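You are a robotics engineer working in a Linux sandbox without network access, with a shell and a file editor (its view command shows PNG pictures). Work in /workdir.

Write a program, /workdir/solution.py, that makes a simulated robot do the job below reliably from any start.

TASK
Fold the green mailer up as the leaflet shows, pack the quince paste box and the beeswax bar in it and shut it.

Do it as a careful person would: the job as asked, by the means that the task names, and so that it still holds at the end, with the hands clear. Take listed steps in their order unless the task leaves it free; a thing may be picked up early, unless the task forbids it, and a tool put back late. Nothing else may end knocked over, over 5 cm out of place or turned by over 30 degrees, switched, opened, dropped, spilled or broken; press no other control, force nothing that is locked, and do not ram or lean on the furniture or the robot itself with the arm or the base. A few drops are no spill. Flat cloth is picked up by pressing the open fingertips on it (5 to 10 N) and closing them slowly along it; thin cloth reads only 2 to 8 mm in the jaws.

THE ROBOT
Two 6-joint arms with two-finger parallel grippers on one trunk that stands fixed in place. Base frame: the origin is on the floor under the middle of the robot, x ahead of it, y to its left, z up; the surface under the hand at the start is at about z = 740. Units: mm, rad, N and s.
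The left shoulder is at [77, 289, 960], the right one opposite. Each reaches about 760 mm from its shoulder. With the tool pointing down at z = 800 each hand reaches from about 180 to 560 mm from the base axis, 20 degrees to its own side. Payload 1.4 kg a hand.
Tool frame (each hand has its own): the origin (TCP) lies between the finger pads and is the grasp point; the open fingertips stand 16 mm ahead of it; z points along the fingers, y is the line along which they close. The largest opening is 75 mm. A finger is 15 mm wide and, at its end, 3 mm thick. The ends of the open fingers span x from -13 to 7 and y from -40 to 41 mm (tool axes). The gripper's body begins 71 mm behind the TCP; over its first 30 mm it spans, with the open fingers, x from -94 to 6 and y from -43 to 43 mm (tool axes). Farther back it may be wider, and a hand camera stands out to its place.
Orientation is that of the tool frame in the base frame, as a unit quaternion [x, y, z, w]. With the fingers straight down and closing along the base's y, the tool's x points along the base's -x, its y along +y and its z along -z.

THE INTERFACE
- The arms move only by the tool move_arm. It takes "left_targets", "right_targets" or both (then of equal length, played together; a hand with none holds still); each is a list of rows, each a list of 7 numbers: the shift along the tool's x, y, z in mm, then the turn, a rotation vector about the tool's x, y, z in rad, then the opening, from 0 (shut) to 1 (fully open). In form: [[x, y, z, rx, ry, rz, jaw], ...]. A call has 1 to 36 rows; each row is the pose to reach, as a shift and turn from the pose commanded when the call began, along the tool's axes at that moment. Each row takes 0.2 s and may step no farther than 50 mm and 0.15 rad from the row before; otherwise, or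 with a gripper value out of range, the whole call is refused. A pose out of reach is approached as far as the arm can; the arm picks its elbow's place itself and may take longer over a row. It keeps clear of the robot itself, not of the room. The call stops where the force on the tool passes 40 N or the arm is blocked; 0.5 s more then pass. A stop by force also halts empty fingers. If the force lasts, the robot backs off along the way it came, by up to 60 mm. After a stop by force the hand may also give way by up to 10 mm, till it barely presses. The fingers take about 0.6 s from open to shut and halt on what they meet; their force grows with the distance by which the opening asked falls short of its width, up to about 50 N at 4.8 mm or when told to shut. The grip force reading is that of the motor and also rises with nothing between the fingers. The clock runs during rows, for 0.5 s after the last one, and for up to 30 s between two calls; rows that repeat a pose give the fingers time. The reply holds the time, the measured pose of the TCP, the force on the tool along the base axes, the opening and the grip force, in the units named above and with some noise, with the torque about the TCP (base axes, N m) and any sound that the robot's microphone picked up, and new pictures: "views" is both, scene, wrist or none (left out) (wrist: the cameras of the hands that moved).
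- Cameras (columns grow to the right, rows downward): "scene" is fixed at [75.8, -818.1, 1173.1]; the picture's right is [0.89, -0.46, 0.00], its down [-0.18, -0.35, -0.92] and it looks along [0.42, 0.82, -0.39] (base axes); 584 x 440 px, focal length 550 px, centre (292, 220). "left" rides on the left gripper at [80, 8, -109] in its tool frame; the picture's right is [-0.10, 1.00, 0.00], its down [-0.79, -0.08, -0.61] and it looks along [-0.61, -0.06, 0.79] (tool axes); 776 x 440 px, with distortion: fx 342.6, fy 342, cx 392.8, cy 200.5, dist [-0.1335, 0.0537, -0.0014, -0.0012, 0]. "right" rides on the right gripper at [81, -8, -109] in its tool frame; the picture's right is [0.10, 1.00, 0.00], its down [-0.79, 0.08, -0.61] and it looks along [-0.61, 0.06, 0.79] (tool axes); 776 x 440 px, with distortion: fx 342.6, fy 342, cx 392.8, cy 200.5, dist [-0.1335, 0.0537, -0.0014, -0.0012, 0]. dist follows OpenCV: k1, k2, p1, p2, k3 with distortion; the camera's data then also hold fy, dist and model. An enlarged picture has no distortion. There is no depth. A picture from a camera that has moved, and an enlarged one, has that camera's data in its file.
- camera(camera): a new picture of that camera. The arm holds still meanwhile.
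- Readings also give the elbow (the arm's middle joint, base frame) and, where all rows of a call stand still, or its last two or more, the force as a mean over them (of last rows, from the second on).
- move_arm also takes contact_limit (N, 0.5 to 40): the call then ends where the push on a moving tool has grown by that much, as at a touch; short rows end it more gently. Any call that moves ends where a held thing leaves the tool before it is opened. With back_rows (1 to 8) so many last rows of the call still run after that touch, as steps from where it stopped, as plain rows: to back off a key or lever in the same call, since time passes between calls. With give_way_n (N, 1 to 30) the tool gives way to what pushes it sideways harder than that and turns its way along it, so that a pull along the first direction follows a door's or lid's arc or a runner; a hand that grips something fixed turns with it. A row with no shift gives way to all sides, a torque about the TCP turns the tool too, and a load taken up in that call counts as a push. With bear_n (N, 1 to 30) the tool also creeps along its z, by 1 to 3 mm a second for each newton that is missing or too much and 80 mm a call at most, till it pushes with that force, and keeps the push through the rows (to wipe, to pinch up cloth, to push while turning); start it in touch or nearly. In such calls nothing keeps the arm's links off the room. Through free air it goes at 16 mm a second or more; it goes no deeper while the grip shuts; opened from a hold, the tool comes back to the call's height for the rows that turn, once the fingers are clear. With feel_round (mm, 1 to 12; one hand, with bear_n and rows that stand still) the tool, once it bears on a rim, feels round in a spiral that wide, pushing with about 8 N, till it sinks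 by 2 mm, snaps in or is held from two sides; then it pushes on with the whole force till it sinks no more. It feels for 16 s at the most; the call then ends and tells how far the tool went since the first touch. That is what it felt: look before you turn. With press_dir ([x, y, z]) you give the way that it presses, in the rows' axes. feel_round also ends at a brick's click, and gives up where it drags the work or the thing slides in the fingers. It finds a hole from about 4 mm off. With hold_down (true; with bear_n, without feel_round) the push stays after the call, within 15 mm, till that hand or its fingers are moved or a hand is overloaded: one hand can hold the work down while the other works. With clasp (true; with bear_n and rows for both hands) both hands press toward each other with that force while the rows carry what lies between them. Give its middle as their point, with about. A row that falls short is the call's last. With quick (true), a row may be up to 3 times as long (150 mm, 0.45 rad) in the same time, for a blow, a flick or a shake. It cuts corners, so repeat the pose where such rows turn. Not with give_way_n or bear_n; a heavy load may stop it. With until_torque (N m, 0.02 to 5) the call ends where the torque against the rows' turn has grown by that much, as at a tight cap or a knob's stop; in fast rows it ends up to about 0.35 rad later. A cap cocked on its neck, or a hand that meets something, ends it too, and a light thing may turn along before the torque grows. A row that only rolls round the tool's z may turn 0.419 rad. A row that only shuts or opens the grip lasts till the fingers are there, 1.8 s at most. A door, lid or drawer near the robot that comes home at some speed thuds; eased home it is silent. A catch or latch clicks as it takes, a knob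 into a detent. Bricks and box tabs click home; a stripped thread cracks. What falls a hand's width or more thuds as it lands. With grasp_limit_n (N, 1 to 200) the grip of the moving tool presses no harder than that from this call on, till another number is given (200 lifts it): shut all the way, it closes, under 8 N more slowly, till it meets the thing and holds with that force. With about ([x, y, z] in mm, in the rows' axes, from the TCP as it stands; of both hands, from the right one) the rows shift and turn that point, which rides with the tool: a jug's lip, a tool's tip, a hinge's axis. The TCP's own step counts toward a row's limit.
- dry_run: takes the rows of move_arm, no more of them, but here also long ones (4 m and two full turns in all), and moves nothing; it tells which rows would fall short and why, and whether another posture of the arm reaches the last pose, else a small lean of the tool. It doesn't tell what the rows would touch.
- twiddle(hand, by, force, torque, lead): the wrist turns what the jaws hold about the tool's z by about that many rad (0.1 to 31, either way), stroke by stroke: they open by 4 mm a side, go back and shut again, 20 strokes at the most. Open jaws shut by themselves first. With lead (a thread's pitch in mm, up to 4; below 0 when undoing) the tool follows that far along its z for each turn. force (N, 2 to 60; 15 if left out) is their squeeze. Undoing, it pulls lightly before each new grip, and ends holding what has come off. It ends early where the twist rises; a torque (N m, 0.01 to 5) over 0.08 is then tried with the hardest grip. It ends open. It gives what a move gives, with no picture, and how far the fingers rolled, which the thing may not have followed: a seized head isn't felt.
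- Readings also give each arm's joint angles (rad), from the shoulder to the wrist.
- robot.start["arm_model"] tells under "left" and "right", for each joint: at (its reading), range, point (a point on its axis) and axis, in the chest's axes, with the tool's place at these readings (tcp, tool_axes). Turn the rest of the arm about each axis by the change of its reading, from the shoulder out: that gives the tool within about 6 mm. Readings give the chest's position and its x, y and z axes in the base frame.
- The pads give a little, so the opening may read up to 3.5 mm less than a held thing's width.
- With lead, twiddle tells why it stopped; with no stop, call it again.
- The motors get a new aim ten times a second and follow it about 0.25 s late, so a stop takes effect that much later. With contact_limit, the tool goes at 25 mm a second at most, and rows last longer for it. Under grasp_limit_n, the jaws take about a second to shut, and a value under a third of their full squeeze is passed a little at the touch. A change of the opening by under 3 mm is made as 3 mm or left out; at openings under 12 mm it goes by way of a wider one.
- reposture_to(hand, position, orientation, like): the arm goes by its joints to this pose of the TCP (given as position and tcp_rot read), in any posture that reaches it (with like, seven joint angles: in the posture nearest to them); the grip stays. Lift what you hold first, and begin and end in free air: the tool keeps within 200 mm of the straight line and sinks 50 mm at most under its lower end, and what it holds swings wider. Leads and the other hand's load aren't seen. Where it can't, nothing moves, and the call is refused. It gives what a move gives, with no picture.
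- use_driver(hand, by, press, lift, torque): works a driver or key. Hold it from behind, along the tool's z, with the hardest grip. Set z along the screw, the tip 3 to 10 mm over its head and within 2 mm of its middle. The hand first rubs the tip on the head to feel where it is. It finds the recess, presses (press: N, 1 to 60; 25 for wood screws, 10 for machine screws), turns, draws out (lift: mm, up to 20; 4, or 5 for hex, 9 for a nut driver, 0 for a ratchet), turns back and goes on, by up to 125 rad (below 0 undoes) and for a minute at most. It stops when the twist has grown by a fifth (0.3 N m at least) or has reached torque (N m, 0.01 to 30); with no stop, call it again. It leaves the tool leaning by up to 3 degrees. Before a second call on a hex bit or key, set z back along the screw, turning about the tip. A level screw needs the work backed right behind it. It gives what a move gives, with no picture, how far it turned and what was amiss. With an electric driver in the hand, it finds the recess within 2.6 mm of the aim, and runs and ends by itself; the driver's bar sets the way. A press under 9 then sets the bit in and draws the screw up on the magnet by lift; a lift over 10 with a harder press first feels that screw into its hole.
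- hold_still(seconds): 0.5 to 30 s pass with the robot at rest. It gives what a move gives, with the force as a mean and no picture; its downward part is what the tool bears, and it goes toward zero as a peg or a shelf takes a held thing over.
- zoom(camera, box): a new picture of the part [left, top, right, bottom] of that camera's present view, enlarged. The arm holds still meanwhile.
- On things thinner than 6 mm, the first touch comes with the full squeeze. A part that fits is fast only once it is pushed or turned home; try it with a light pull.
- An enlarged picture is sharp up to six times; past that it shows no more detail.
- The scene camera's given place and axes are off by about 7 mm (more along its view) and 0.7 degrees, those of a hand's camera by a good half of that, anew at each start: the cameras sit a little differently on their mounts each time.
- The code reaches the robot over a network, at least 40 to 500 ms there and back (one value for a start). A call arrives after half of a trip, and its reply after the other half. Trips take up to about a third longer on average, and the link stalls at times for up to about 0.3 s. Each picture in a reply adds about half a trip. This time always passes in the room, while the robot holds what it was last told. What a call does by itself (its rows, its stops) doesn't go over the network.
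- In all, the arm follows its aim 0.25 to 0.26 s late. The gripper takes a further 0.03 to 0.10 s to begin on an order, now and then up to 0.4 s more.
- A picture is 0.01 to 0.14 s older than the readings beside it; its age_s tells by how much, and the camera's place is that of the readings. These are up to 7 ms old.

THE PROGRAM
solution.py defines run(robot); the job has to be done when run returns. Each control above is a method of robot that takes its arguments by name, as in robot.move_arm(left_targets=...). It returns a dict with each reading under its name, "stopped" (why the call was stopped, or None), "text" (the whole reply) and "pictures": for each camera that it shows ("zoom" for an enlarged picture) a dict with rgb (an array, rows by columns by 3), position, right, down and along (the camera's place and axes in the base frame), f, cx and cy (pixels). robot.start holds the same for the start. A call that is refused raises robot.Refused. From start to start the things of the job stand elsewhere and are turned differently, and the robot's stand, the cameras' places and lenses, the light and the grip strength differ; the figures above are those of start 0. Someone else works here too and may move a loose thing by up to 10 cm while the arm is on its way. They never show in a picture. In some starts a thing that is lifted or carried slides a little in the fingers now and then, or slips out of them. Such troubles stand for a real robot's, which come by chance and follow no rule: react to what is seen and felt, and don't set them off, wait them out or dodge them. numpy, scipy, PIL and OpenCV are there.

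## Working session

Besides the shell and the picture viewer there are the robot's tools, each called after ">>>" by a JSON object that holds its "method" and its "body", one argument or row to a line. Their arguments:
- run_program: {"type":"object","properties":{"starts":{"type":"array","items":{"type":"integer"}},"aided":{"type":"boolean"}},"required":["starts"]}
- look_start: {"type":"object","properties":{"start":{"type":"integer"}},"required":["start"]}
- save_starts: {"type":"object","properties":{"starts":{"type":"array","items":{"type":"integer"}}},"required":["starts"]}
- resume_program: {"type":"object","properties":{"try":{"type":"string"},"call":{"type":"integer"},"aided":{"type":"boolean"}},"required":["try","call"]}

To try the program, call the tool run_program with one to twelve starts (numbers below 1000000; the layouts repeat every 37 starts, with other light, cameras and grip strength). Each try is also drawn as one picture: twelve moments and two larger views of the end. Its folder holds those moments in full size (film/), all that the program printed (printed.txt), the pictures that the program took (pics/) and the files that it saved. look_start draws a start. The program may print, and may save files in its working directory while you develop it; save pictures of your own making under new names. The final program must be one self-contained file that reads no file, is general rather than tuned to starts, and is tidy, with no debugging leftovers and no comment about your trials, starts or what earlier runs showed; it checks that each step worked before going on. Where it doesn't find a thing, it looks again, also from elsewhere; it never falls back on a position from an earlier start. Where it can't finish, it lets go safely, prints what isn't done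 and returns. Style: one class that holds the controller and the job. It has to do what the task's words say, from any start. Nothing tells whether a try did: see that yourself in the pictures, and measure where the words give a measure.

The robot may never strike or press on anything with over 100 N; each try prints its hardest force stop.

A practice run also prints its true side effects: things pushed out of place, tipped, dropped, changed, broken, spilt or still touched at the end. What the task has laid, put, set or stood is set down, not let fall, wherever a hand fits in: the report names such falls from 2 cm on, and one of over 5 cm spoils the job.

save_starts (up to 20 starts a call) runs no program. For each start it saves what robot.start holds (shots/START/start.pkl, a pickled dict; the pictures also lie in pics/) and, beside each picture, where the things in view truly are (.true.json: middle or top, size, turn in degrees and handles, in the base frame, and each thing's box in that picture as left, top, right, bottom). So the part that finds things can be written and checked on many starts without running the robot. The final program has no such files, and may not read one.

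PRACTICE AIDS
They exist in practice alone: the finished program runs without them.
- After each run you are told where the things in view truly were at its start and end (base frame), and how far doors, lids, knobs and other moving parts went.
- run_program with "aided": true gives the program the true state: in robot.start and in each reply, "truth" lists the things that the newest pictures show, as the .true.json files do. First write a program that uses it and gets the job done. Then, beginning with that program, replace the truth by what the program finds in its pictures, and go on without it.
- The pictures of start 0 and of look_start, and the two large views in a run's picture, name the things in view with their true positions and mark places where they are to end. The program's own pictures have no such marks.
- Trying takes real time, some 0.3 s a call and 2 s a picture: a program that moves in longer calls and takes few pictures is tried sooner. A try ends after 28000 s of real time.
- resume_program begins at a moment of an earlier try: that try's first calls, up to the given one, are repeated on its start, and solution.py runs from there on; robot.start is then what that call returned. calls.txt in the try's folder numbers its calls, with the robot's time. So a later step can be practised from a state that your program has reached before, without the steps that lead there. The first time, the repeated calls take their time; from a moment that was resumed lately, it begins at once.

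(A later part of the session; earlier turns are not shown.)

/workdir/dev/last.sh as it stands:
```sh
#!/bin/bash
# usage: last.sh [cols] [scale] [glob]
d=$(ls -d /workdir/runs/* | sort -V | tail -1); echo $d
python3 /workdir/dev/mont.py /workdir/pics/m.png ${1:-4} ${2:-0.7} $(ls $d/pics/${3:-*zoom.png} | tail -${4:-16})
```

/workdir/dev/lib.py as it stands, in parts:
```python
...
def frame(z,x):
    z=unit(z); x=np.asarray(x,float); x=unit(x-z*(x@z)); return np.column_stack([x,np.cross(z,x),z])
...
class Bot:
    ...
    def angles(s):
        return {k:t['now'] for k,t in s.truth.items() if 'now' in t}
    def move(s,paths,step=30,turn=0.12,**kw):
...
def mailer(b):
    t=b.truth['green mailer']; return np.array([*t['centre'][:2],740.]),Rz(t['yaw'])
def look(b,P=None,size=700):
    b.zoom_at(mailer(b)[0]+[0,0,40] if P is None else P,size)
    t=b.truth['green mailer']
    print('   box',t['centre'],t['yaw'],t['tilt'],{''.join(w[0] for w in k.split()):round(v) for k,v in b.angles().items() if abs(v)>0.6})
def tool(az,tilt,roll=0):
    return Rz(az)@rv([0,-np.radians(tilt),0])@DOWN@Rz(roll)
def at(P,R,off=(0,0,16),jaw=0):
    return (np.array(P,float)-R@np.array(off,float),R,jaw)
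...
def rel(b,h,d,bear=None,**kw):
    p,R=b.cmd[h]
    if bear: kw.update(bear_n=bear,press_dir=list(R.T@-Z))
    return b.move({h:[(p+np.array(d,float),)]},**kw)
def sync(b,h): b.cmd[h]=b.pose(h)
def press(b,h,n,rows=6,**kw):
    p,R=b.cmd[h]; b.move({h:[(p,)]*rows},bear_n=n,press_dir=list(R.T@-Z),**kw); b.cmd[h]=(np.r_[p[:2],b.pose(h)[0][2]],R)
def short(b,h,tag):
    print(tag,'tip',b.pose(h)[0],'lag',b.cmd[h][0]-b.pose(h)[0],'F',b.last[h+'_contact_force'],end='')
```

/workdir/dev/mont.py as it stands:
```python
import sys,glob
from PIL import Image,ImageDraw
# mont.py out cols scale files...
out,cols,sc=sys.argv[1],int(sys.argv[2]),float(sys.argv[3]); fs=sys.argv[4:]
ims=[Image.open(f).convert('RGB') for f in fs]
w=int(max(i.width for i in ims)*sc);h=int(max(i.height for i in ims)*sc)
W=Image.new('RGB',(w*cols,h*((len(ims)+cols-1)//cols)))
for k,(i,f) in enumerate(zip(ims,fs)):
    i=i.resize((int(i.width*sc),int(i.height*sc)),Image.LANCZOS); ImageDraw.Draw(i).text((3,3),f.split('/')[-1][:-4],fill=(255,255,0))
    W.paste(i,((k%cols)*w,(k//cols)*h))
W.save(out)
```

>>> {"method": "resume_program", "body": {
  "try": "runs/015_start5",
  "call": 90,
  "aided": true
}}

```text
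start 5: the program ran to its end; ended at 503 s after 23 calls; force stops 0; side effects: farm box is still touched; picture: runs/016_start5/film.png
truly, at the start (base frame, mm): green mailer middle [440.0, -136.0, 741.0], turned -93.0 degrees; quince paste box middle [580.0, 202.0, 749.0], turned -148.0 degrees; green mailer inside top [444.0, -136.0, 743.0], turned -93.0 degrees; beeswax bar middle [573.0, -419.0, 749.0], turned 103.0 degrees; green mailer right inner wall middle [429.0, -338.0, 741.0], turned to 0.0 degrees (shut 90.0, open 0.0); green mailer right wall top middle [431.0, -303.0, 741.0], turned to 0.0 degrees (shut 90.0, open 0.0); green mailer right front ear middle [343.0, -252.0, 741.0], turned to -0.0 degrees (shut 90.0, open 0.0); green mailer right outer wall middle [433.0, -267.0, 741.0], turned to -0.0 degrees (shut 90.0, open 0.0); green mailer left inner wall middle [451.0, 66.0, 741.0], turned to 0.0 degrees (shut 90.0, open 0.0)
truly, at the end (base frame, mm): green mailer middle [443.0, -134.0, 741.0], turned -101.0 degrees; quince paste box middle [580.0, 202.0, 749.0], turned -148.0 degrees; green mailer inside top [447.0, -135.0, 743.0], turned -101.0 degrees; beeswax bar middle [573.0, -419.0, 749.0], turned 103.0 degrees; green mailer right front ear middle [337.0, -205.0, 768.0], turned to 99.2 degrees (shut 90.0, open 0.0); green mailer left outer wall middle [469.0, -5.0, 742.0], turned to 0.1 degrees (shut 90.0, open 0.0); green mailer left back ear middle [555.0, -33.0, 742.0], turned to 0.1 degrees (shut 90.0, open 0.0); green mailer left wall top middle [476.0, 30.0, 742.0], turned to -0.1 degrees (shut 90.0, open 0.0); green mailer right outer wall middle [418.0, -262.0, 742.0], turned to -0.0 degrees (shut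 90.0, open 0.0); green mailer right wall top middle [411.0, -298.0, 742.0], turned to 4.2 degrees (shut 90.0, open 0.0); green mailer right inner wall middle [407.0, -317.0, 769.0], turned to 53.9 degrees (shut 90.0, open 0.0); green mailer back wall middle [533.0, -152.0, 741.0], turned to 0.0 degrees (shut 90.0, open 0.0); green mailer left front ear middle [379.0, 3.0, 742.0], turned to 0.0 degrees (shut 90.0, open 0.0); green mailer left inner wall middle [483.0, 64.0, 742.0], turned to -0.1 degrees (shut 90.0, open 0.0); green mailer front wall middle [354.0, -116.0, 742.0], turned to 0.0 degrees (shut 90.0, open 0.0); green mailer left lid wing middle [644.0, -61.0, 741.0], turned to 0.0 degrees (shut 90.0, open 0.0)
truly, parts that move: green mailer right inner wall turns from 90 (shut) to 0 (open) degrees: 0 at the start, 0 to 53.9 on the way, 53.9 at the end; green mailer right wall top turns from 90 (shut) to 0 (open) degrees: 0 at the start, 0 to 4.2 on the way, 4.2 at the end; green mailer right front ear turns from 90 (shut) to 0 (open) degrees: -0 at the start, -0 to 164.9 on the way, 99.2 at the end; green mailer right outer wall turns from 90 (shut) to 0 (open) degrees: -0 at the start, -0 to -0 on the way, -0 at the end; green mailer left inner wall turns from 90 (shut) to 0 (open) degrees: 0 at the start, -0.1 to 0 on the way, -0.1 at the end; green mailer left outer wall turns from 90 (shut) to 0 (open) degrees: 0 at the start, 0 to 0.1 on the way, 0.1 at the end; green mailer left back ear turns from 90 (shut) to 0 (open) degrees: 0 at the start, 0 to 0.1 on the way, 0.1 at the end; green mailer left wall top turns from 90 (shut) to 0 (open) degrees: -0 at the start, -0.1 to -0 on the way, -0.1 at the end
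   box [441.0, -131.0, 741.0] -100.0 0 {'rfe': 92, 'riw': 54, 'rwt': 4}
held tip [ 332.8 -177.   770.3] lag [ 1.5 -0.7 -0.9] F [-0.3, -0.2, 1.9]   box [442.0, -132.0, 741.0] -100.0 0 {'rfe': 165, 'riw': 54, 'rwt': 4}
rel tip [ 319.9 -257.   775.8] lag [ 0.3 -0.4 -0.8] F [-0.5, 0.4, 1.7]   box [442.0, -132.0, 741.0] -100.0 0 {'rfe': 99, 'riw': 54, 'rwt': 4}
held tip [ 332.3 -176.6  771.6] lag [ 2.  -1.1 -2.2] F [-0.8, -1.2, 1.9]   box [442.0, -132.0, 741.0] -101.0 0 {'rfe': 162, 'riw': 54, 'rwt': 4}
rel tip [ 319.3 -256.1  774.3] lag [ 0.9 -1.3  0.7] F [-0.8, 0.6, 2.0]   box [442.0, -132.0, 741.0] -101.0 0 {'rfe': 99, 'riw': 54, 'rwt': 4}
held tip [ 332.4 -176.7  771.1] lag [ 1.9 -1.  -1.7] F [-2.4, -1.7, 1.9]   box [443.0, -134.0, 741.0] -101.0 0 {'rfe': 163, 'riw': 54, 'rwt': 4}
rel tip [ 319.1 -257.9  775.7] lag [ 1.1  0.5 -0.7] F [-0.3, 0.5, 1.4]   box [443.0, -134.0, 741.0] -101.0 0 {'rfe': 99, 'riw': 54, 'rwt': 4}
   box [443.0, -134.0, 741.0] -101.0 0 {'rfe': 99, 'riw': 54, 'rwt': 4}
```

```bash
cd /workdir
cat >> dev/lib.py <<'E'
def lean(U,deg,xdir):
    """tool whose pads face along U, tip leading by deg, tool x near xdir"""
    z=-Z*np.cos(np.radians(deg))+U*np.sin(np.radians(deg)); x=np.cross(U,Z); x=x*np.sign(x@np.array(xdir,float))
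    R=frame(z,x); return R,(0,-np.sign(R[:,1]@U)*37.5,16)
def edge_lift(b,h,E,U,L,top,deg=15,pre=11,xdir=(-1,0,0),step=2):
    R,off=lean(U,deg,xdir)
    b.move({h:[at(E-U*12+Z*60,R,off,1),at(E-U*12+Z*5,R,off,1)]})
    press(b,h,4,rows=8)
    rel(b,h,U*(12+pre),bear=2,step=2); short(b,h,'in'); print()
    p=b.cmd[h][0]
    way=[(p+Z*2+Z*L*np.sin(a)+U*L*(1-np.cos(a)),) for a in np.radians(np.linspace(0,top,7)[1:])]
    b.move({h:way[:1]},step=step); b.move({h:way[1:]},step=5); short(b,h,'top')
E
cat > solution.py <<'E'
import sys,os,time
sys.path.insert(0,'/workdir/dev')
from lib import *
def run(robot):
    b=Bot(robot)
    c,M=mailer(b); W=lambda *p:c+M@np.array(p,float); V=M[:,1]
    RR=tool(50,25); RL=tool(-14,0)
    b.move({'right':[at(W(0,20,150),RR),at(W(0,20,10),RR,(7,0,16))],'left':[at(W(0,280,150),RL,jaw=1)]})
    press(b,'right',20,rows=10,hold_down=True)
    edge_lift(b,'left',W(0,297,0),-V,170,30); look(b,W(0,150,50),500)
    rel(b,'left',-V*30+Z*35,step=5); short(b,'left','more'); look(b,W(0,150,50),500)
    rel(b,'left',V*70+Z*0,step=10); short(b,'left','rel'); look(b,W(0,150,50),500)
    sync(b,'left');sync(b,'right')
    rel(b,'left',Z*80)
    RL=tool(-60,25)
    b.move({'right':[at(W(0,20,120),RR),at(W(0,-150,120),tool(0,0),jaw=1)]})
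    b.move({'left':[at(W(-40,30,170),RL),at(W(-40,30,10),RL,(7,0,16))]})
    press(b,'left',20,rows=10,hold_down=True)
    for k in range(3):
        look(b,W(0,0,50),700)
        c,M=mailer(b)
        if b.angles().get('front wall',0)>5: break
        edge_lift(b,'right',W(-35,-124,0),V,65,50); look(b,W(0,-80,30),350)
        rel(b,'right',-V*45,step=10); sync(b,'right'); short(b,'right','rel')
E
```

```text
(no output)
```

>>> {"method": "run_program", "body": {
  "starts": [0],
  "aided": true
}}

```text
start 0: the program ran to its end; ended at 72 s after 40 calls; force stops 0; side effects: farm box is still touched; picture: runs/017_start0/film.png
truly, at the start (base frame, mm): green mailer middle [433.0, -103.0, 741.0], turned -14.0 degrees; quince paste box middle [486.0, 309.0, 749.0], turned 53.0 degrees; green mailer inside top [434.0, -99.0, 743.0], turned -14.0 degrees; beeswax bar middle [346.0, -350.0, 749.0], turned -18.0 degrees; green mailer left lid wing middle [371.0, 101.0, 741.0], turned to 0.0 degrees (shut 90.0, open 0.0); green mailer left back ear middle [338.0, 14.0, 741.0], turned to 0.0 degrees (shut 90.0, open 0.0); green mailer left front ear middle [293.0, -161.0, 741.0], turned to -0.0 degrees (shut 90.0, open 0.0); green mailer left outer wall middle [306.0, -71.0, 741.0], turned to -0.0 degrees (shut 90.0, open 0.0); green mailer lid middle [478.0, 73.0, 741.0], turned to -0.0 degrees (shut 90.0, open 0.0); green mailer left wall top middle [272.0, -62.0, 741.0], turned to 0.0 degrees (shut 90.0, open 0.0); green mailer left inner wall middle [237.0, -53.0, 741.0], turned to 0.0 degrees (shut 90.0, open 0.0); green mailer back wall middle [456.0, -14.0, 741.0], turned to -0.0 degrees (shut 90.0, open 0.0); green mailer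 front wall middle [411.0, -192.0, 741.0], turned to 0.0 degrees (shut 90.0, open 0.0); green mailer tuck flap middle [499.0, 156.0, 741.0], turned to -0.0 degrees (shut 90.0, open 0.0); green mailer right lid wing middle [586.0, 45.0, 741.0], turned to 0.0 degrees (shut 90.0, open 0.0); green mailer right front ear middle [528.0, -221.0, 741.0], turned to -0.0 degrees (shut 90.0, open 0.0)
truly, at the end (base frame, mm): green mailer middle [432.0, -110.0, 741.0], turned -14.0 degrees; quince paste box middle [486.0, 309.0, 749.0], turned 53.0 degrees; green mailer inside top [433.0, -106.0, 743.0], turned -14.0 degrees; beeswax bar middle [346.0, -350.0, 749.0], turned -18.0 degrees; green mailer back wall middle [455.0, -21.0, 741.0], turned to 0.0 degrees (shut 90.0, open 0.0); green mailer front wall middle [410.0, -198.0, 742.0], turned to 0.7 degrees (shut 90.0, open 0.0); green mailer left outer wall middle [305.0, -77.0, 741.0], turned to 0.0 degrees (shut 90.0, open 0.0); green mailer left back ear middle [337.0, 8.0, 742.0], turned to 0.0 degrees (shut 90.0, open 0.0); green mailer left front ear middle [292.0, -167.0, 742.0], turned to 0.0 degrees (shut 90.0, open 0.0); green mailer left wall top middle [271.0, -68.0, 742.0], turned to -0.0 degrees (shut 90.0, open 0.0); green mailer lid middle [477.0, 66.0, 742.0], turned to -0.0 degrees (shut 90.0, open 0.0); green mailer left inner wall middle [237.0, -60.0, 742.0], turned to -0.0 degrees (shut 90.0, open 0.0); green mailer left lid wing middle [370.0, 94.0, 742.0], turned to 0.0 degrees (shut 90.0, open 0.0); green mailer right back ear middle [572.0, -53.0, 742.0], turned to 0.0 degrees (shut 90.0, open 0.0); green mailer right front ear middle [527.0, -227.0, 742.0], turned to 0.0 degrees (shut 90.0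, open 0.0); green mailer right outer wall middle [559.0, -142.0, 742.0], turned to 0.0 degrees (shut 90.0, open 0.0)
truly, parts that move: green mailer left lid wing turns from 90 (shut) to 0 (open) degrees: 0 at the start, 0 to 0 on the way, 0 at the end; green mailer left back ear turns from 90 (shut) to 0 (open) degrees: 0 at the start, 0 to 0 on the way, 0 at the end; green mailer left front ear turns from 90 (shut) to 0 (open) degrees: -0 at the start, -0 to -0 on the way, 0 at the end; green mailer left outer wall turns from 90 (shut) to 0 (open) degrees: -0 at the start, -0 to -0 on the way, 0 at the end; green mailer lid turns from 90 (shut) to 0 (open) degrees: -0 at the start, -0 to -0 on the way, -0 at the end; green mailer left wall top turns from 90 (shut) to 0 (open) degrees: 0 at the start, 0 to 0 on the way, -0 at the end; green mailer left inner wall turns from 90 (shut) to 0 (open) degrees: 0 at the start, 0 to 0 on the way, -0 at the end; green mailer back wall turns from 90 (shut) to 0 (open) degrees: -0 at the start, -0 to -0 on the way, 0 at the end
  !! ['left hand out of reach, approached as far as the arm can: row 9 (row 9: joint 4 at its end (1 is at the shoulder); short by 12.0 mm and 0.017 rad)']
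in tip [493.2 154.4 764. ] lag [  1.2 -11.    1.1] F [1.2, 2.4, 2.8]
top tip [488.7 124.1 848.9] lag [ 0.2 -2.8  3.2] F [3.0, -0.8, 0.4]   box [432.0, -109.0, 742.0] -14.0 0 {}
more tip [480.4  94.3 885.6] lag [ 1.3 -2.1  1.5] F [-7.5, 3.0, -1.1]   box [432.0, -109.0, 742.0] -14.0 0 {}
rel tip [496.8 162.5 884.3] lag [ 1.8 -2.4  2.8] F [0.9, 0.2, 0.3]   box [432.0, -109.0, 742.0] -14.0 0 {}
  !! ['left hand out of reach, approached as far as the arm can: row 1 (row 1: joint 4 at its end (1 is at the shoulder); short by 9.0 mm and 0.0 rad)']
   box [432.0, -109.0, 741.0] -14.0 0 {}
in tip [ 376.2 -185.8  764.1] lag [2.3 6.8 0.8] F [-3.7, -3.1, 4.2]
top tip [ 386.2 -171.5  808.9] lag [-2.1 15.   7.8] F [0.9, -8.5, -4.1]   box [432.0, -109.0, 741.0] -14.0 0 {'fw': 1}
rel tip [ 375.1 -200.2  814.5] lag [0. 0. 0.] F [3.4, 0.5, -1.4]   box [432.0, -109.0, 741.0] -14.0 0 {'fw': 1}
in tip [ 375.5 -186.5  764.3] lag [3.  7.5 0.6] F [-2.9, -3.8, 4.8]
top tip [ 384.6 -171.9  810.1] lag [-0.5 15.4  6.6] F [0.2, -7.9, -4.5]   box [432.0, -110.0, 741.0] -14.0 0 {'fw': 1}
rel tip [ 374.4 -202.3  814.8] lag [0. 0. 0.] F [2.6, 0.4, -0.5]   box [432.0, -110.0, 741.0] -14.0 0 {'fw': 1}
in tip [ 375.5 -184.5  764.7] lag [3.  4.5 0.2] F [-3.6, -2.5, 3.4]
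top tip [ 384.8 -171.7  811.9] lag [-0.7 14.2  4.8] F [1.7, -8.4, -4.6]   box [432.0, -110.0, 741.0] -14.0 0 {'fw': 1}
rel tip [ 372.4 -199.9  815.2] lag [0. 0. 0.] F [2.3, 0.3, -0.4]
```

```bash
cd /workdir; dev/last.sh 4 0.6 '*zoom.png' 8
```

```text
/workdir/runs/017_start0
```

View /workdir/pics/m.png

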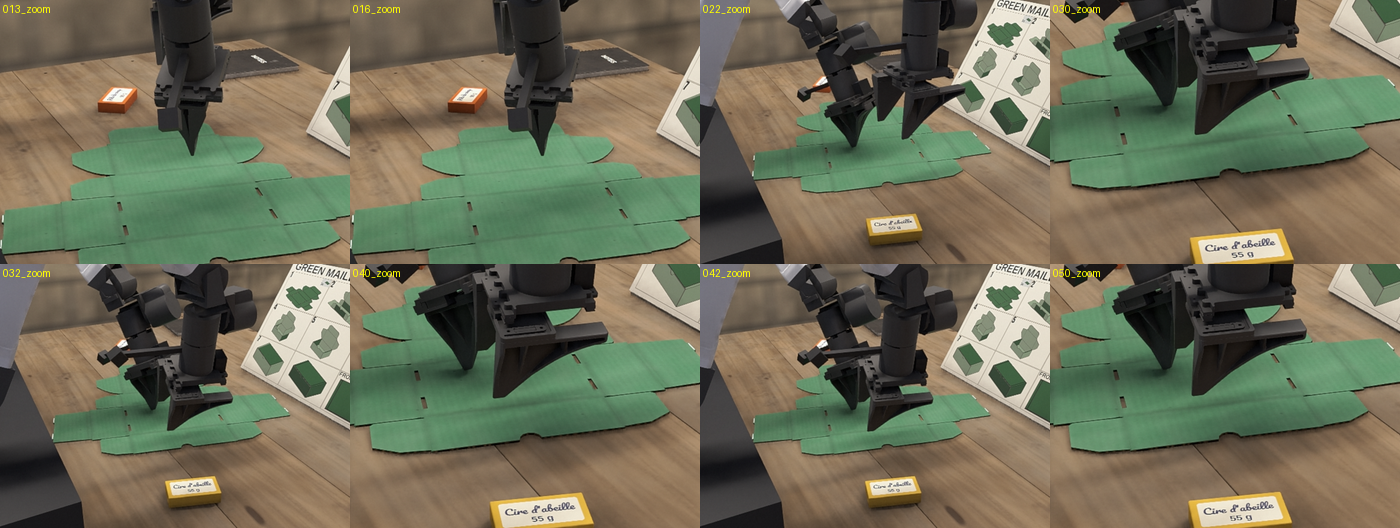

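```bash
cd /workdir; ls; ls runs | tail -20; cat dev/lib.py; cat solution.py
```

```text
dev
pics
runs
shots
solution.py
start0
002_start0
003_start19
004_start19
005_start4
006_start4
007_start5
008_start5
009_start5
010_start5
011_start5
012_start5
013_start5
014_start5
015_start5
016_start5
017_start0
import numpy as np, pickle, os
from scipy.spatial.transform import Rotation as Rot
np.set_printoptions(precision=1,suppress=True,linewidth=170)
def unit(v):
    v=np.asarray(v,float); return v/np.linalg.norm(v)
def rv(v): return Rot.from_rotvec(v).as_matrix()
def Rz(d): return rv([0,0,np.radians(d)])
def frame(z,x):
    z=unit(z); x=np.asarray(x,float); x=unit(x-z*(x@z)); return np.column_stack([x,np.cross(z,x),z])
DOWN=np.diag([-1.,1,-1])
class Bot:
    def __init__(s,robot):
        s.r=robot; s.last=robot.start if 'left_position' in robot.start else robot.hold_still(seconds=0.5); s.scene=None; s.cmd={}; s.jaw={}; s.truth={}
        for h in ('left','right'):
            s.cmd[h]=s.pose(h); s.jaw[h]=min(1,s.last[h+'_opening']/75)
        s.note(robot.start)
    def note(s,r):
        for t in r.get('truth',[]) or []: s.truth[t['name'].replace('green mailer ','')]=t
    def pose(s,h):
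        return np.array(s.last[h+'_position'],float),Rot.from_quat(s.last[h+'_tcp_rot']).as_matrix()
    def angles(s):
        return {k:t['now'] for k,t in s.truth.items() if 'now' in t}
    def move(s,paths,step=30,turn=0.12,**kw):
        rows={}
        n=max(len(p) for p in paths.values())
        seq={h:[] for h in paths}; cur={h:(*s.cmd[h],s.jaw[h]) for h in paths}
        for i in range(n):
            k=1; nxt={}
            for h,p in paths.items():
                w=p[min(i,len(p)-1)]; a=cur[h]
                nxt[h]=(np.array(w[0],float),a[1] if len(w)<2 or w[1] is None else w[1],a[2] if len(w)<3 else w[2])
                k=max(k,int(np.ceil(np.linalg.norm(nxt[h][0]-a[0])/step)),int(np.ceil(Rot.from_matrix(a[1].T@nxt[h][1]).magnitude()/turn)))
            for h in paths:
                a,b=cur[h],nxt[h]; d=Rot.from_matrix(a[1].T@b[1]).as_rotvec()
                for j in range(1,k+1): seq[h].append((a[0]+(b[0]-a[0])*j/k,a[1]@rv(d*j/k),b[2]))
                cur[h]=b
        N=len(next(iter(seq.values())))
        views=kw.pop('views','none')
        for i in range(0,N,36):
            arg={}
            for h in paths:
                p0,R0=s.cmd[h]
                arg[h+'_targets']=[[*map(float,R0.T@(p-p0)),*map(float,Rot.from_matrix(R0.T@R).as_rotvec()),float(j)] for p,R,j in seq[h][i:i+36]]
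            r=s.r.move_arm(**arg,**kw,views=views if i+36>=N else 'none'); s.last=r; s.note(r)
            ex=[l for l in r['text'].split('\n') if not l.startswith(('left_','right_','time','chest','left joints allow','right joints allow','stops so far')) and 'changed by as much' not in l]
            if ex: print('  !!',ex)
            for h in paths:
                p,R,j=seq[h][i:i+36][-1]; s.cmd[h]=(p,R); s.jaw[h]=j
            if r['stopped'] or 'out of reach' in r['text']:
                for h in paths: s.cmd[h]=s.pose(h)
                break
        return r
    def show(s,tag,hs=('left','right')):
        for h in hs:
            p,R=s.pose(h)
            print(tag,h,'p',p,'cmd-p',s.cmd[h][0]-p,'rot err',np.degrees(Rot.from_matrix(s.cmd[h][1]@R.T).as_rotvec()),'F',s.last[h+'_contact_force'],'open',s.last[h+'_opening'],(s.last['stopped'] or '')[:70])
    def zoom_at(s,P,size):
        if s.scene is None:
            r=s.r.start if 'scene' in s.r.start['pictures'] else s.r.camera(camera='scene'); s.note(r); s.scene=r['pictures']['scene']
        c=s.scene
        d=np.array(P)-c['position']; z=d@c['along']; u=c['cx']+c['f']*(d@c['right'])/z; v=c['cy']+c['f']*(d@c['down'])/z
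        w=c['f']*size/z/2; h=w*440/584
        u=np.clip(u,w,584-w); v=np.clip(v,h,440-h)
        r=s.r.zoom(camera='scene',box=[int(u-w),int(v-h),int(u+w),int(v+h)]); s.note(r); return r

def mailer(b):
    t=b.truth['green mailer']; return np.array([*t['centre'][:2],740.]),Rz(t['yaw'])
def look(b,P=None,size=700):
    b.zoom_at(mailer(b)[0]+[0,0,40] if P is None else P,size)
    t=b.truth['green mailer']
    print('   box',t['centre'],t['yaw'],t['tilt'],{''.join(w[0] for w in k.split()):round(v) for k,v in b.angles().items() if abs(v)>0.6})
def tool(az,tilt,roll=0):
    return Rz(az)@rv([0,-np.radians(tilt),0])@DOWN@Rz(roll)
def at(P,R,off=(0,0,16),jaw=0):
    return (np.array(P,float)-R@np.array(off,float),R,jaw)
def touch(b,h,depth=25,lim=4):
    p=b.cmd[h][0]; b.move({h:[(p-[0,0,depth],)]},step=3,contact_limit=lim); b.show('touch',[h])
def hold(b,h,n=10):
    p,R=b.cmd[h]; b.move({h:[(p,)]*8},bear_n=n,hold_down=True,press_dir=list(R.T@[0,0,-1.])); b.show('hold',[h])
Z=np.array([0,0,1.])
def rel(b,h,d,bear=None,**kw):
    p,R=b.cmd[h]
    if bear: kw.update(bear_n=bear,press_dir=list(R.T@-Z))
    return b.move({h:[(p+np.array(d,float),)]},**kw)
def sync(b,h): b.cmd[h]=b.pose(h)
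def press(b,h,n,rows=6,**kw):
    p,R=b.cmd[h]; b.move({h:[(p,)]*rows},bear_n=n,press_dir=list(R.T@-Z),**kw); b.cmd[h]=(np.r_[p[:2],b.pose(h)[0][2]],R)
def short(b,h,tag):
    print(tag,'tip',b.pose(h)[0],'lag',b.cmd[h][0]-b.pose(h)[0],'F',b.last[h+'_contact_force'],end='')
def lean(U,deg,xdir):
    """tool whose pads face along U, tip leading by deg, tool x near xdir"""
    z=-Z*np.cos(np.radians(deg))+U*np.sin(np.radians(deg)); x=np.cross(U,Z); x=x*np.sign(x@np.array(xdir,float))
    R=frame(z,x); return R,(0,-np.sign(R[:,1]@U)*37.5,16)
def edge_lift(b,h,E,U,L,top,deg=15,pre=11,xdir=(-1,0,0),step=2):
    R,off=lean(U,deg,xdir)
    b.move({h:[at(E-U*12+Z*60,R,off,1),at(E-U*12+Z*5,R,off,1)]})
    press(b,h,4,rows=8)
    rel(b,h,U*(12+pre),bear=2,step=2); short(b,h,'in'); print()
    p=b.cmd[h][0]
    way=[(p+Z*2+Z*L*np.sin(a)+U*L*(1-np.cos(a)),) for a in np.radians(np.linspace(0,top,7)[1:])]
    b.move({h:way[:1]},step=step); b.move({h:way[1:]},step=5); short(b,h,'top')
import sys,os,time
sys.path.insert(0,'/workdir/dev')
from lib import *
def run(robot):
    b=Bot(robot)
    c,M=mailer(b); W=lambda *p:c+M@np.array(p,float); V=M[:,1]
    RR=tool(50,25); RL=tool(-14,0)
    b.move({'right':[at(W(0,20,150),RR),at(W(0,20,10),RR,(7,0,16))],'left':[at(W(0,280,150),RL,jaw=1)]})
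    press(b,'right',20,rows=10,hold_down=True)
    edge_lift(b,'left',W(0,297,0),-V,170,30); look(b,W(0,150,50),500)
    rel(b,'left',-V*30+Z*35,step=5); short(b,'left','more'); look(b,W(0,150,50),500)
    rel(b,'left',V*70+Z*0,step=10); short(b,'left','rel'); look(b,W(0,150,50),500)
    sync(b,'left');sync(b,'right')
    rel(b,'left',Z*80)
    RL=tool(-60,25)
    b.move({'right':[at(W(0,20,120),RR),at(W(0,-150,120),tool(0,0),jaw=1)]})
    b.move({'left':[at(W(-40,30,170),RL),at(W(-40,30,10),RL,(7,0,16))]})
    press(b,'left',20,rows=10,hold_down=True)
    for k in range(3):
        look(b,W(0,0,50),700)
        c,M=mailer(b)
        if b.angles().get('front wall',0)>5: break
        edge_lift(b,'right',W(-35,-124,0),V,65,50); look(b,W(0,-80,30),350)
        rel(b,'right',-V*45,step=10); sync(b,'right'); short(b,'right','rel')
```

View /workdir/start0/pics/000_scene.png

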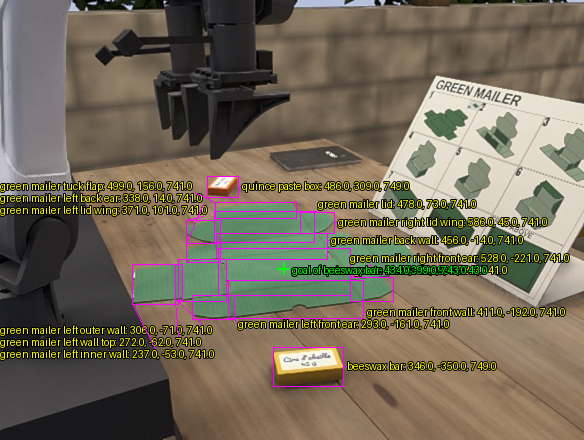

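```bash
cd /workdir; cat runs/017_start0/printed.txt | cut -c1-220; python3 -c "
import pickle,numpy as np
s=pickle.load(open('shots/4/start.pkl','rb'))
for h in ('right',):
    m=s['arm_model'][h]
    for k,v in m.items():
        if isinstance(v,list) and isinstance(v[0],dict):
            for j in v: print(j)
        else: print(k,v)
print([k for k in s])
"; pip list 2>/dev/null | head -40
```

```text
  !! ['left hand out of reach, approached as far as the arm can: row 9 (row 9: joint 4 at its end (1 is at the shoulder); short by 12.0 mm and 0.017 rad)']
in tip [493.2 154.4 764. ] lag [  1.2 -11.    1.1] F [1.2, 2.4, 2.8]
top tip [488.7 124.1 848.9] lag [ 0.2 -2.8  3.2] F [3.0, -0.8, 0.4]   box [432.0, -109.0, 742.0] -14.0 0 {}
more tip [480.4  94.3 885.6] lag [ 1.3 -2.1  1.5] F [-7.5, 3.0, -1.1]   box [432.0, -109.0, 742.0] -14.0 0 {}
rel tip [496.8 162.5 884.3] lag [ 1.8 -2.4  2.8] F [0.9, 0.2, 0.3]   box [432.0, -109.0, 742.0] -14.0 0 {}
  !! ['left hand out of reach, approached as far as the arm can: row 1 (row 1: joint 4 at its end (1 is at the shoulder); short by 9.0 mm and 0.0 rad)']
   box [432.0, -109.0, 741.0] -14.0 0 {}
in tip [ 376.2 -185.8  764.1] lag [2.3 6.8 0.8] F [-3.7, -3.1, 4.2]
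top tip [ 386.2 -171.5  808.9] lag [-2.1 15.   7.8] F [0.9, -8.5, -4.1]   box [432.0, -109.0, 741.0] -14.0 0 {'fw': 1}
rel tip [ 375.1 -200.2  814.5] lag [0. 0. 0.] F [3.4, 0.5, -1.4]   box [432.0, -109.0, 741.0] -14.0 0 {'fw': 1}
in tip [ 375.5 -186.5  764.3] lag [3.  7.5 0.6] F [-2.9, -3.8, 4.8]
top tip [ 384.6 -171.9  810.1] lag [-0.5 15.4  6.6] F [0.2, -7.9, -4.5]   box [432.0, -110.0, 741.0] -14.0 0 {'fw': 1}
rel tip [ 374.4 -202.3  814.8] lag [0. 0. 0.] F [2.6, 0.4, -0.5]   box [432.0, -110.0, 741.0] -14.0 0 {'fw': 1}
in tip [ 375.5 -184.5  764.7] lag [3.  4.5 0.2] F [-3.6, -2.5, 3.4]
top tip [ 384.8 -171.7  811.9] lag [-0.7 14.2  4.8] F [1.7, -8.4, -4.6]   box [432.0, -110.0, 741.0] -14.0 0 {'fw': 1}
rel tip [ 372.4 -199.9  815.2] lag [0. 0. 0.] F [2.3, 0.3, -0.4]
at [-0.60703, 0.07802, 0.0, 1.67639, 1.3844, 1.58074, -0.60231]
range [[-2.58309, 3.01942], [-1.53589, 2.05949], [0.0, 0.0], [0.03491, 3.05433], [-1.53589, 1.53589], [0.03491, 3.10669], [-2.05949, 2.05949]]
point [[60.0, -300.0, -40.9], [76.4, -311.4, 0.0], [76.4, -311.4, 0.0], [93.4, -323.1, 263.2], [300.2, -466.8, 277.4], [332.8, -489.5, 203.5], [300.2, -467.3, 168.1]]
axis [[0.0, 0.0, 1.0], [0.5704, 0.8214, 0.0], [0.0, 0.0, 0.0], [0.5704, 0.8214, 0.0], [0.5704, 0.8214, 0.0], [-0.8214, 0.5704, -0.0027], [-0.0034, -0.0097, -0.9999]]
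slides [False, False, False, False, False, False, False]
tcp [255.8, -468.3, 37.3]
tool_axes [[-1.0, 0.0047, 0.0034], [0.0046, 0.9999, -0.0097], [-0.0034, -0.0097, -0.9999]]
['stopped', 'text', 'time', 'left_position', 'left_tcp_rot', 'left_contact_force', 'left_moment', 'left_opening', 'left_finger_force', 'left_joint angles', 'left_elbow', 'right_position', 'right_tcp_rot', 'right_contact_force', 'right_moment', 'right_opening', 'right_finger_force', 'right_joint angles', 'right_elbow', 'chest position', 'chest axes', 'pictures', 'arm_model']
```

```bash
cd /workdir; python3 -c "
import json
t=json.load(open('shots/4/pics/000_scene.true.json'))
t=t if isinstance(t,list) else t.get('things',t)
for x in t: print(x)
" | cut -c1-330
```

```text
{'name': 'green mailer', 'centre': [395.0, -9.0, 741.0], 'size': [196.0, 118.0, 3.0], 'yaw': -99.0, 'tilt': 0, 'foot_top_z': [740.0, 743.0], 'box': [240, 258, 303, 283]}
{'name': 'quince paste box', 'centre': [544.0, 204.0, 749.0], 'size': [85.0, 48.0, 19.0], 'yaw': 60.0, 'tilt': 0, 'foot_top_z': [740.0, 759.0], 'box': [271, 237, 286, 249]}
{'name': 'green mailer inside', 'top': [399.0, -9.0, 743.0], 'size': [152.0, 91.0], 'yaw': -99.0}
{'name': 'beeswax bar', 'centre': [527.0, -245.0, 749.0], 'size': [78.0, 42.0, 18.0], 'yaw': 70.0, 'tilt': 0, 'foot_top_z': [740.0, 758.0], 'box': [347, 276, 372, 293]}
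{'name': 'green mailer right inner wall', 'centre': [364.0, -208.0, 741.0], 'handles': [[360.0, -232.0, 741.0]], 'moves': 'turns', 'axis': [-0.99, 0.16, 0.0], 'pivot': [369.0, -177.0, 741.0], 'now': 0.0, 'shut_open': [90.0, 0.0], 'box': [273, 286, 323, 301]}
{'name': 'green mailer left inner wall', 'centre': [427.0, 191.0, 741.0], 'handles': [[430.0, 215.0, 741.0]], 'moves': 'turns', 'axis': [0.99, -0.16, 0.0], 'pivot': [422.0, 159.0, 741.0], 'now': 0.0, 'shut_open': [90.0, 0.0], 'box': [228, 247, 268, 256]}
{'name': 'green mailer right wall top', 'centre': [369.0, -174.0, 741.0], 'moves': 'turns', 'axis': [-0.99, 0.16, 0.0], 'pivot': [370.0, -170.0, 741.0], 'now': 0.0, 'shut_open': [90.0, 0.0], 'box': [273, 286, 313, 292]}
{'name': 'green mailer left wall top', 'centre': [421.0, 156.0, 741.0], 'moves': 'turns', 'axis': [0.99, -0.16, 0.0], 'pivot': [421.0, 153.0, 741.0], 'now': 0.0, 'shut_open': [90.0, 0.0]}
{'name': 'green mailer right outer wall', 'centre': [375.0, -138.0, 741.0], 'moves': 'turns', 'axis': [-0.99, 0.16, 0.0], 'pivot': [380.0, -106.0, 741.0], 'now': -0.0, 'shut_open': [90.0, 0.0], 'box': [262, 278, 314, 291]}
{'name': 'green mailer right front ear', 'centre': [287.0, -114.0, 741.0], 'handles': [[288.0, -136.0, 741.0]], 'moves': 'turns', 'axis': [-0.99, 0.16, 0.0], 'pivot': [289.0, -88.0, 741.0], 'now': -0.0, 'shut_open': [90.0, 0.0]}
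{'name': 'green mailer left front ear', 'centre': [325.0, 125.0, 741.0], 'handles': [[332.0, 145.0, 741.0]], 'moves': 'turns', 'axis': [0.99, -0.16, 0.0], 'pivot': [319.0, 99.0, 741.0], 'now': -0.0, 'shut_open': [90.0, 0.0], 'box': [221, 258, 238, 264]}
```

```bash
cd /workdir; cat > dev/kin.py <<'E'
import numpy as np
Z=np.array([0,0,1.])
LO=np.array([-2.583,-1.536,0.035,-1.536,-1.536,-2.059]); HI=np.array([3.019,2.059,3.054,1.536,1.536,2.059])
def ik(h,p,R):
    """joint angles, margin (rad; <0 infeasible), elbow, j4, wrist"""
    s=1 if h=='left' else -1
    W=p-166.7*R[:,2]-43.8*R[:,0]; o=np.array([60,300.*s,960]); d=W-o
    q1=np.arctan2(d[1],d[0]); e=np.array([np.cos(q1),np.sin(q1),0]); n=np.cross(Z,e)
    z=R[:,2]; a=np.arctan2(z@e,z[2])%(2*np.pi); l=e*np.sin(a)+Z*np.cos(a)
    ax5=e*np.cos(a)-Z*np.sin(a)
    q5=np.arctan2(np.cross(l,z)@ax5,l@z)
    q6=np.arctan2(np.cross(ax5,R[:,0])@z,ax5@R[:,0])
    J4=W-74*l; r=(J4-o)@e-20; hh=J4[2]-960; D=np.hypot(r,hh)
    c=(D*D-264**2-252.2**2)/(2*264*252.2)
    if abs(c)>1: return None,-(D-516.2)/100-0.3,None,J4,W
    b=np.arccos(c); q2=np.arctan2(r,hh)-np.arctan2(252.2*np.sin(b),264+252.2*np.cos(b)); q3=b+0.2402
    q=np.array([q1,q2,q3,a-q2-q3,q5,q6])
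    m=min((q-LO).min(),(HI-q).min(),b)
    return q,m,o+e*(20+264*np.sin(q2))+Z*264*np.cos(q2),J4,W
if __name__=='__main__':
    import pickle
    from scipy.spatial.transform import Rotation as Rot
    for k in (0,4,7):
        s=pickle.load(open(f'/workdir/shots/{k}/start.pkl','rb'))
        for h in ('left','right'):
            print(np.round(ik(h,np.array(s[h+'_position']),Rot.from_quat(s[h+'_tcp_rot']).as_matrix())[0],3),s[h+'_joint angles'],s['arm_model'][h]['range'][0],s['arm_model'][h]['point'][0],s['chest position'])
E
python3 dev/kin.py; ls runs/005_start4/pics runs/006_start4/pics runs/002_start0/pics | head -60; ls pics
```

```text
[-0.595  0.365  1.497  1.275 -0.008 -0.589] [0.593, 0.367, 0.0, 1.496, 1.276, 1.578, 0.588] [-2.58309, 3.01942] [60.0, 300.0, -40.9] [0.0, -0.0, 960.0]
[ 0.478  0.164  1.616  1.355 -0.006  0.474] [0.48, 0.164, 0.0, 1.618, 1.354, 1.566, 0.476] [-2.58309, 3.01942] [60.0, -300.0, -40.9] [0.0, -0.0, 960.0]
[ 0.595  0.431  1.407  1.295 -0.006  0.589] [-0.595, 0.431, 0.0, 1.407, 1.295, 1.578, -0.59] [-2.58309, 3.01942] [60.0, 300.0, -40.9] [0.0, -0.1, 960.0]
[-0.608  0.078  1.674  1.387  0.011 -0.602] [-0.607, 0.079, 0.0, 1.677, 1.384, 1.581, -0.602] [-2.58309, 3.01942] [60.0, -300.0, -40.9] [0.0, -0.1, 960.0]
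[-0.24   0.176  1.739  1.222 -0.005 -0.234] [0.239, 0.176, 0.0, 1.74, 1.22, 1.574, 0.234] [-2.58309, 3.01942] [60.0, 300.0, -40.9] [0.2, -0.0, 960.0]
[0.63  0.434 1.399 1.302 0.002 0.626] [0.63, 0.433, 0.0, 1.401, 1.299, 1.573, 0.627] [-2.58309, 3.01942] [60.0, -300.0, -40.9] [0.2, -0.0, 960.0]
runs/002_start0/pics:
000_left.json
000_left.png
000_right.json
000_right.png
000_scene.json
000_scene.png
001_zoom.json
001_zoom.png
002_zoom.json
002_zoom.png
003_zoom.json
003_zoom.png
004_zoom.json
004_zoom.png
005_zoom.json
005_zoom.png
006_zoom.json
006_zoom.png

runs/005_start4/pics:
000_left.json
000_left.png
000_right.json
000_right.png
000_scene.json
000_scene.png
007_zoom.json
007_zoom.png
009_zoom.json
009_zoom.png
011_zoom.json
011_zoom.png
014_zoom.json
014_zoom.png
016_zoom.json
016_zoom.png
018_zoom.json
018_zoom.png
021_zoom.json
021_zoom.png
023_zoom.json
023_zoom.png
026_zoom.json
026_zoom.png
028_zoom.json
028_zoom.png
030_zoom.json
030_zoom.png
033_zoom.json
033_zoom.png
036_zoom.json
036_zoom.png

runs/006_start4/pics:
000_left.json
000_left.png
000_right.json
000_right.png
000_scene.json
all.png
leaf.png
m.png
```

```bash
cd /workdir; python3 dev/mont.py 3 1 2>/dev/null; python3 dev/mont.py pics/m.png 2 0.8 shots/12/pics/000_left.png shots/12/pics/000_right.png shots/15/pics/000_left.png shots/15/pics/000_right.png
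```

```text
(no output)
```

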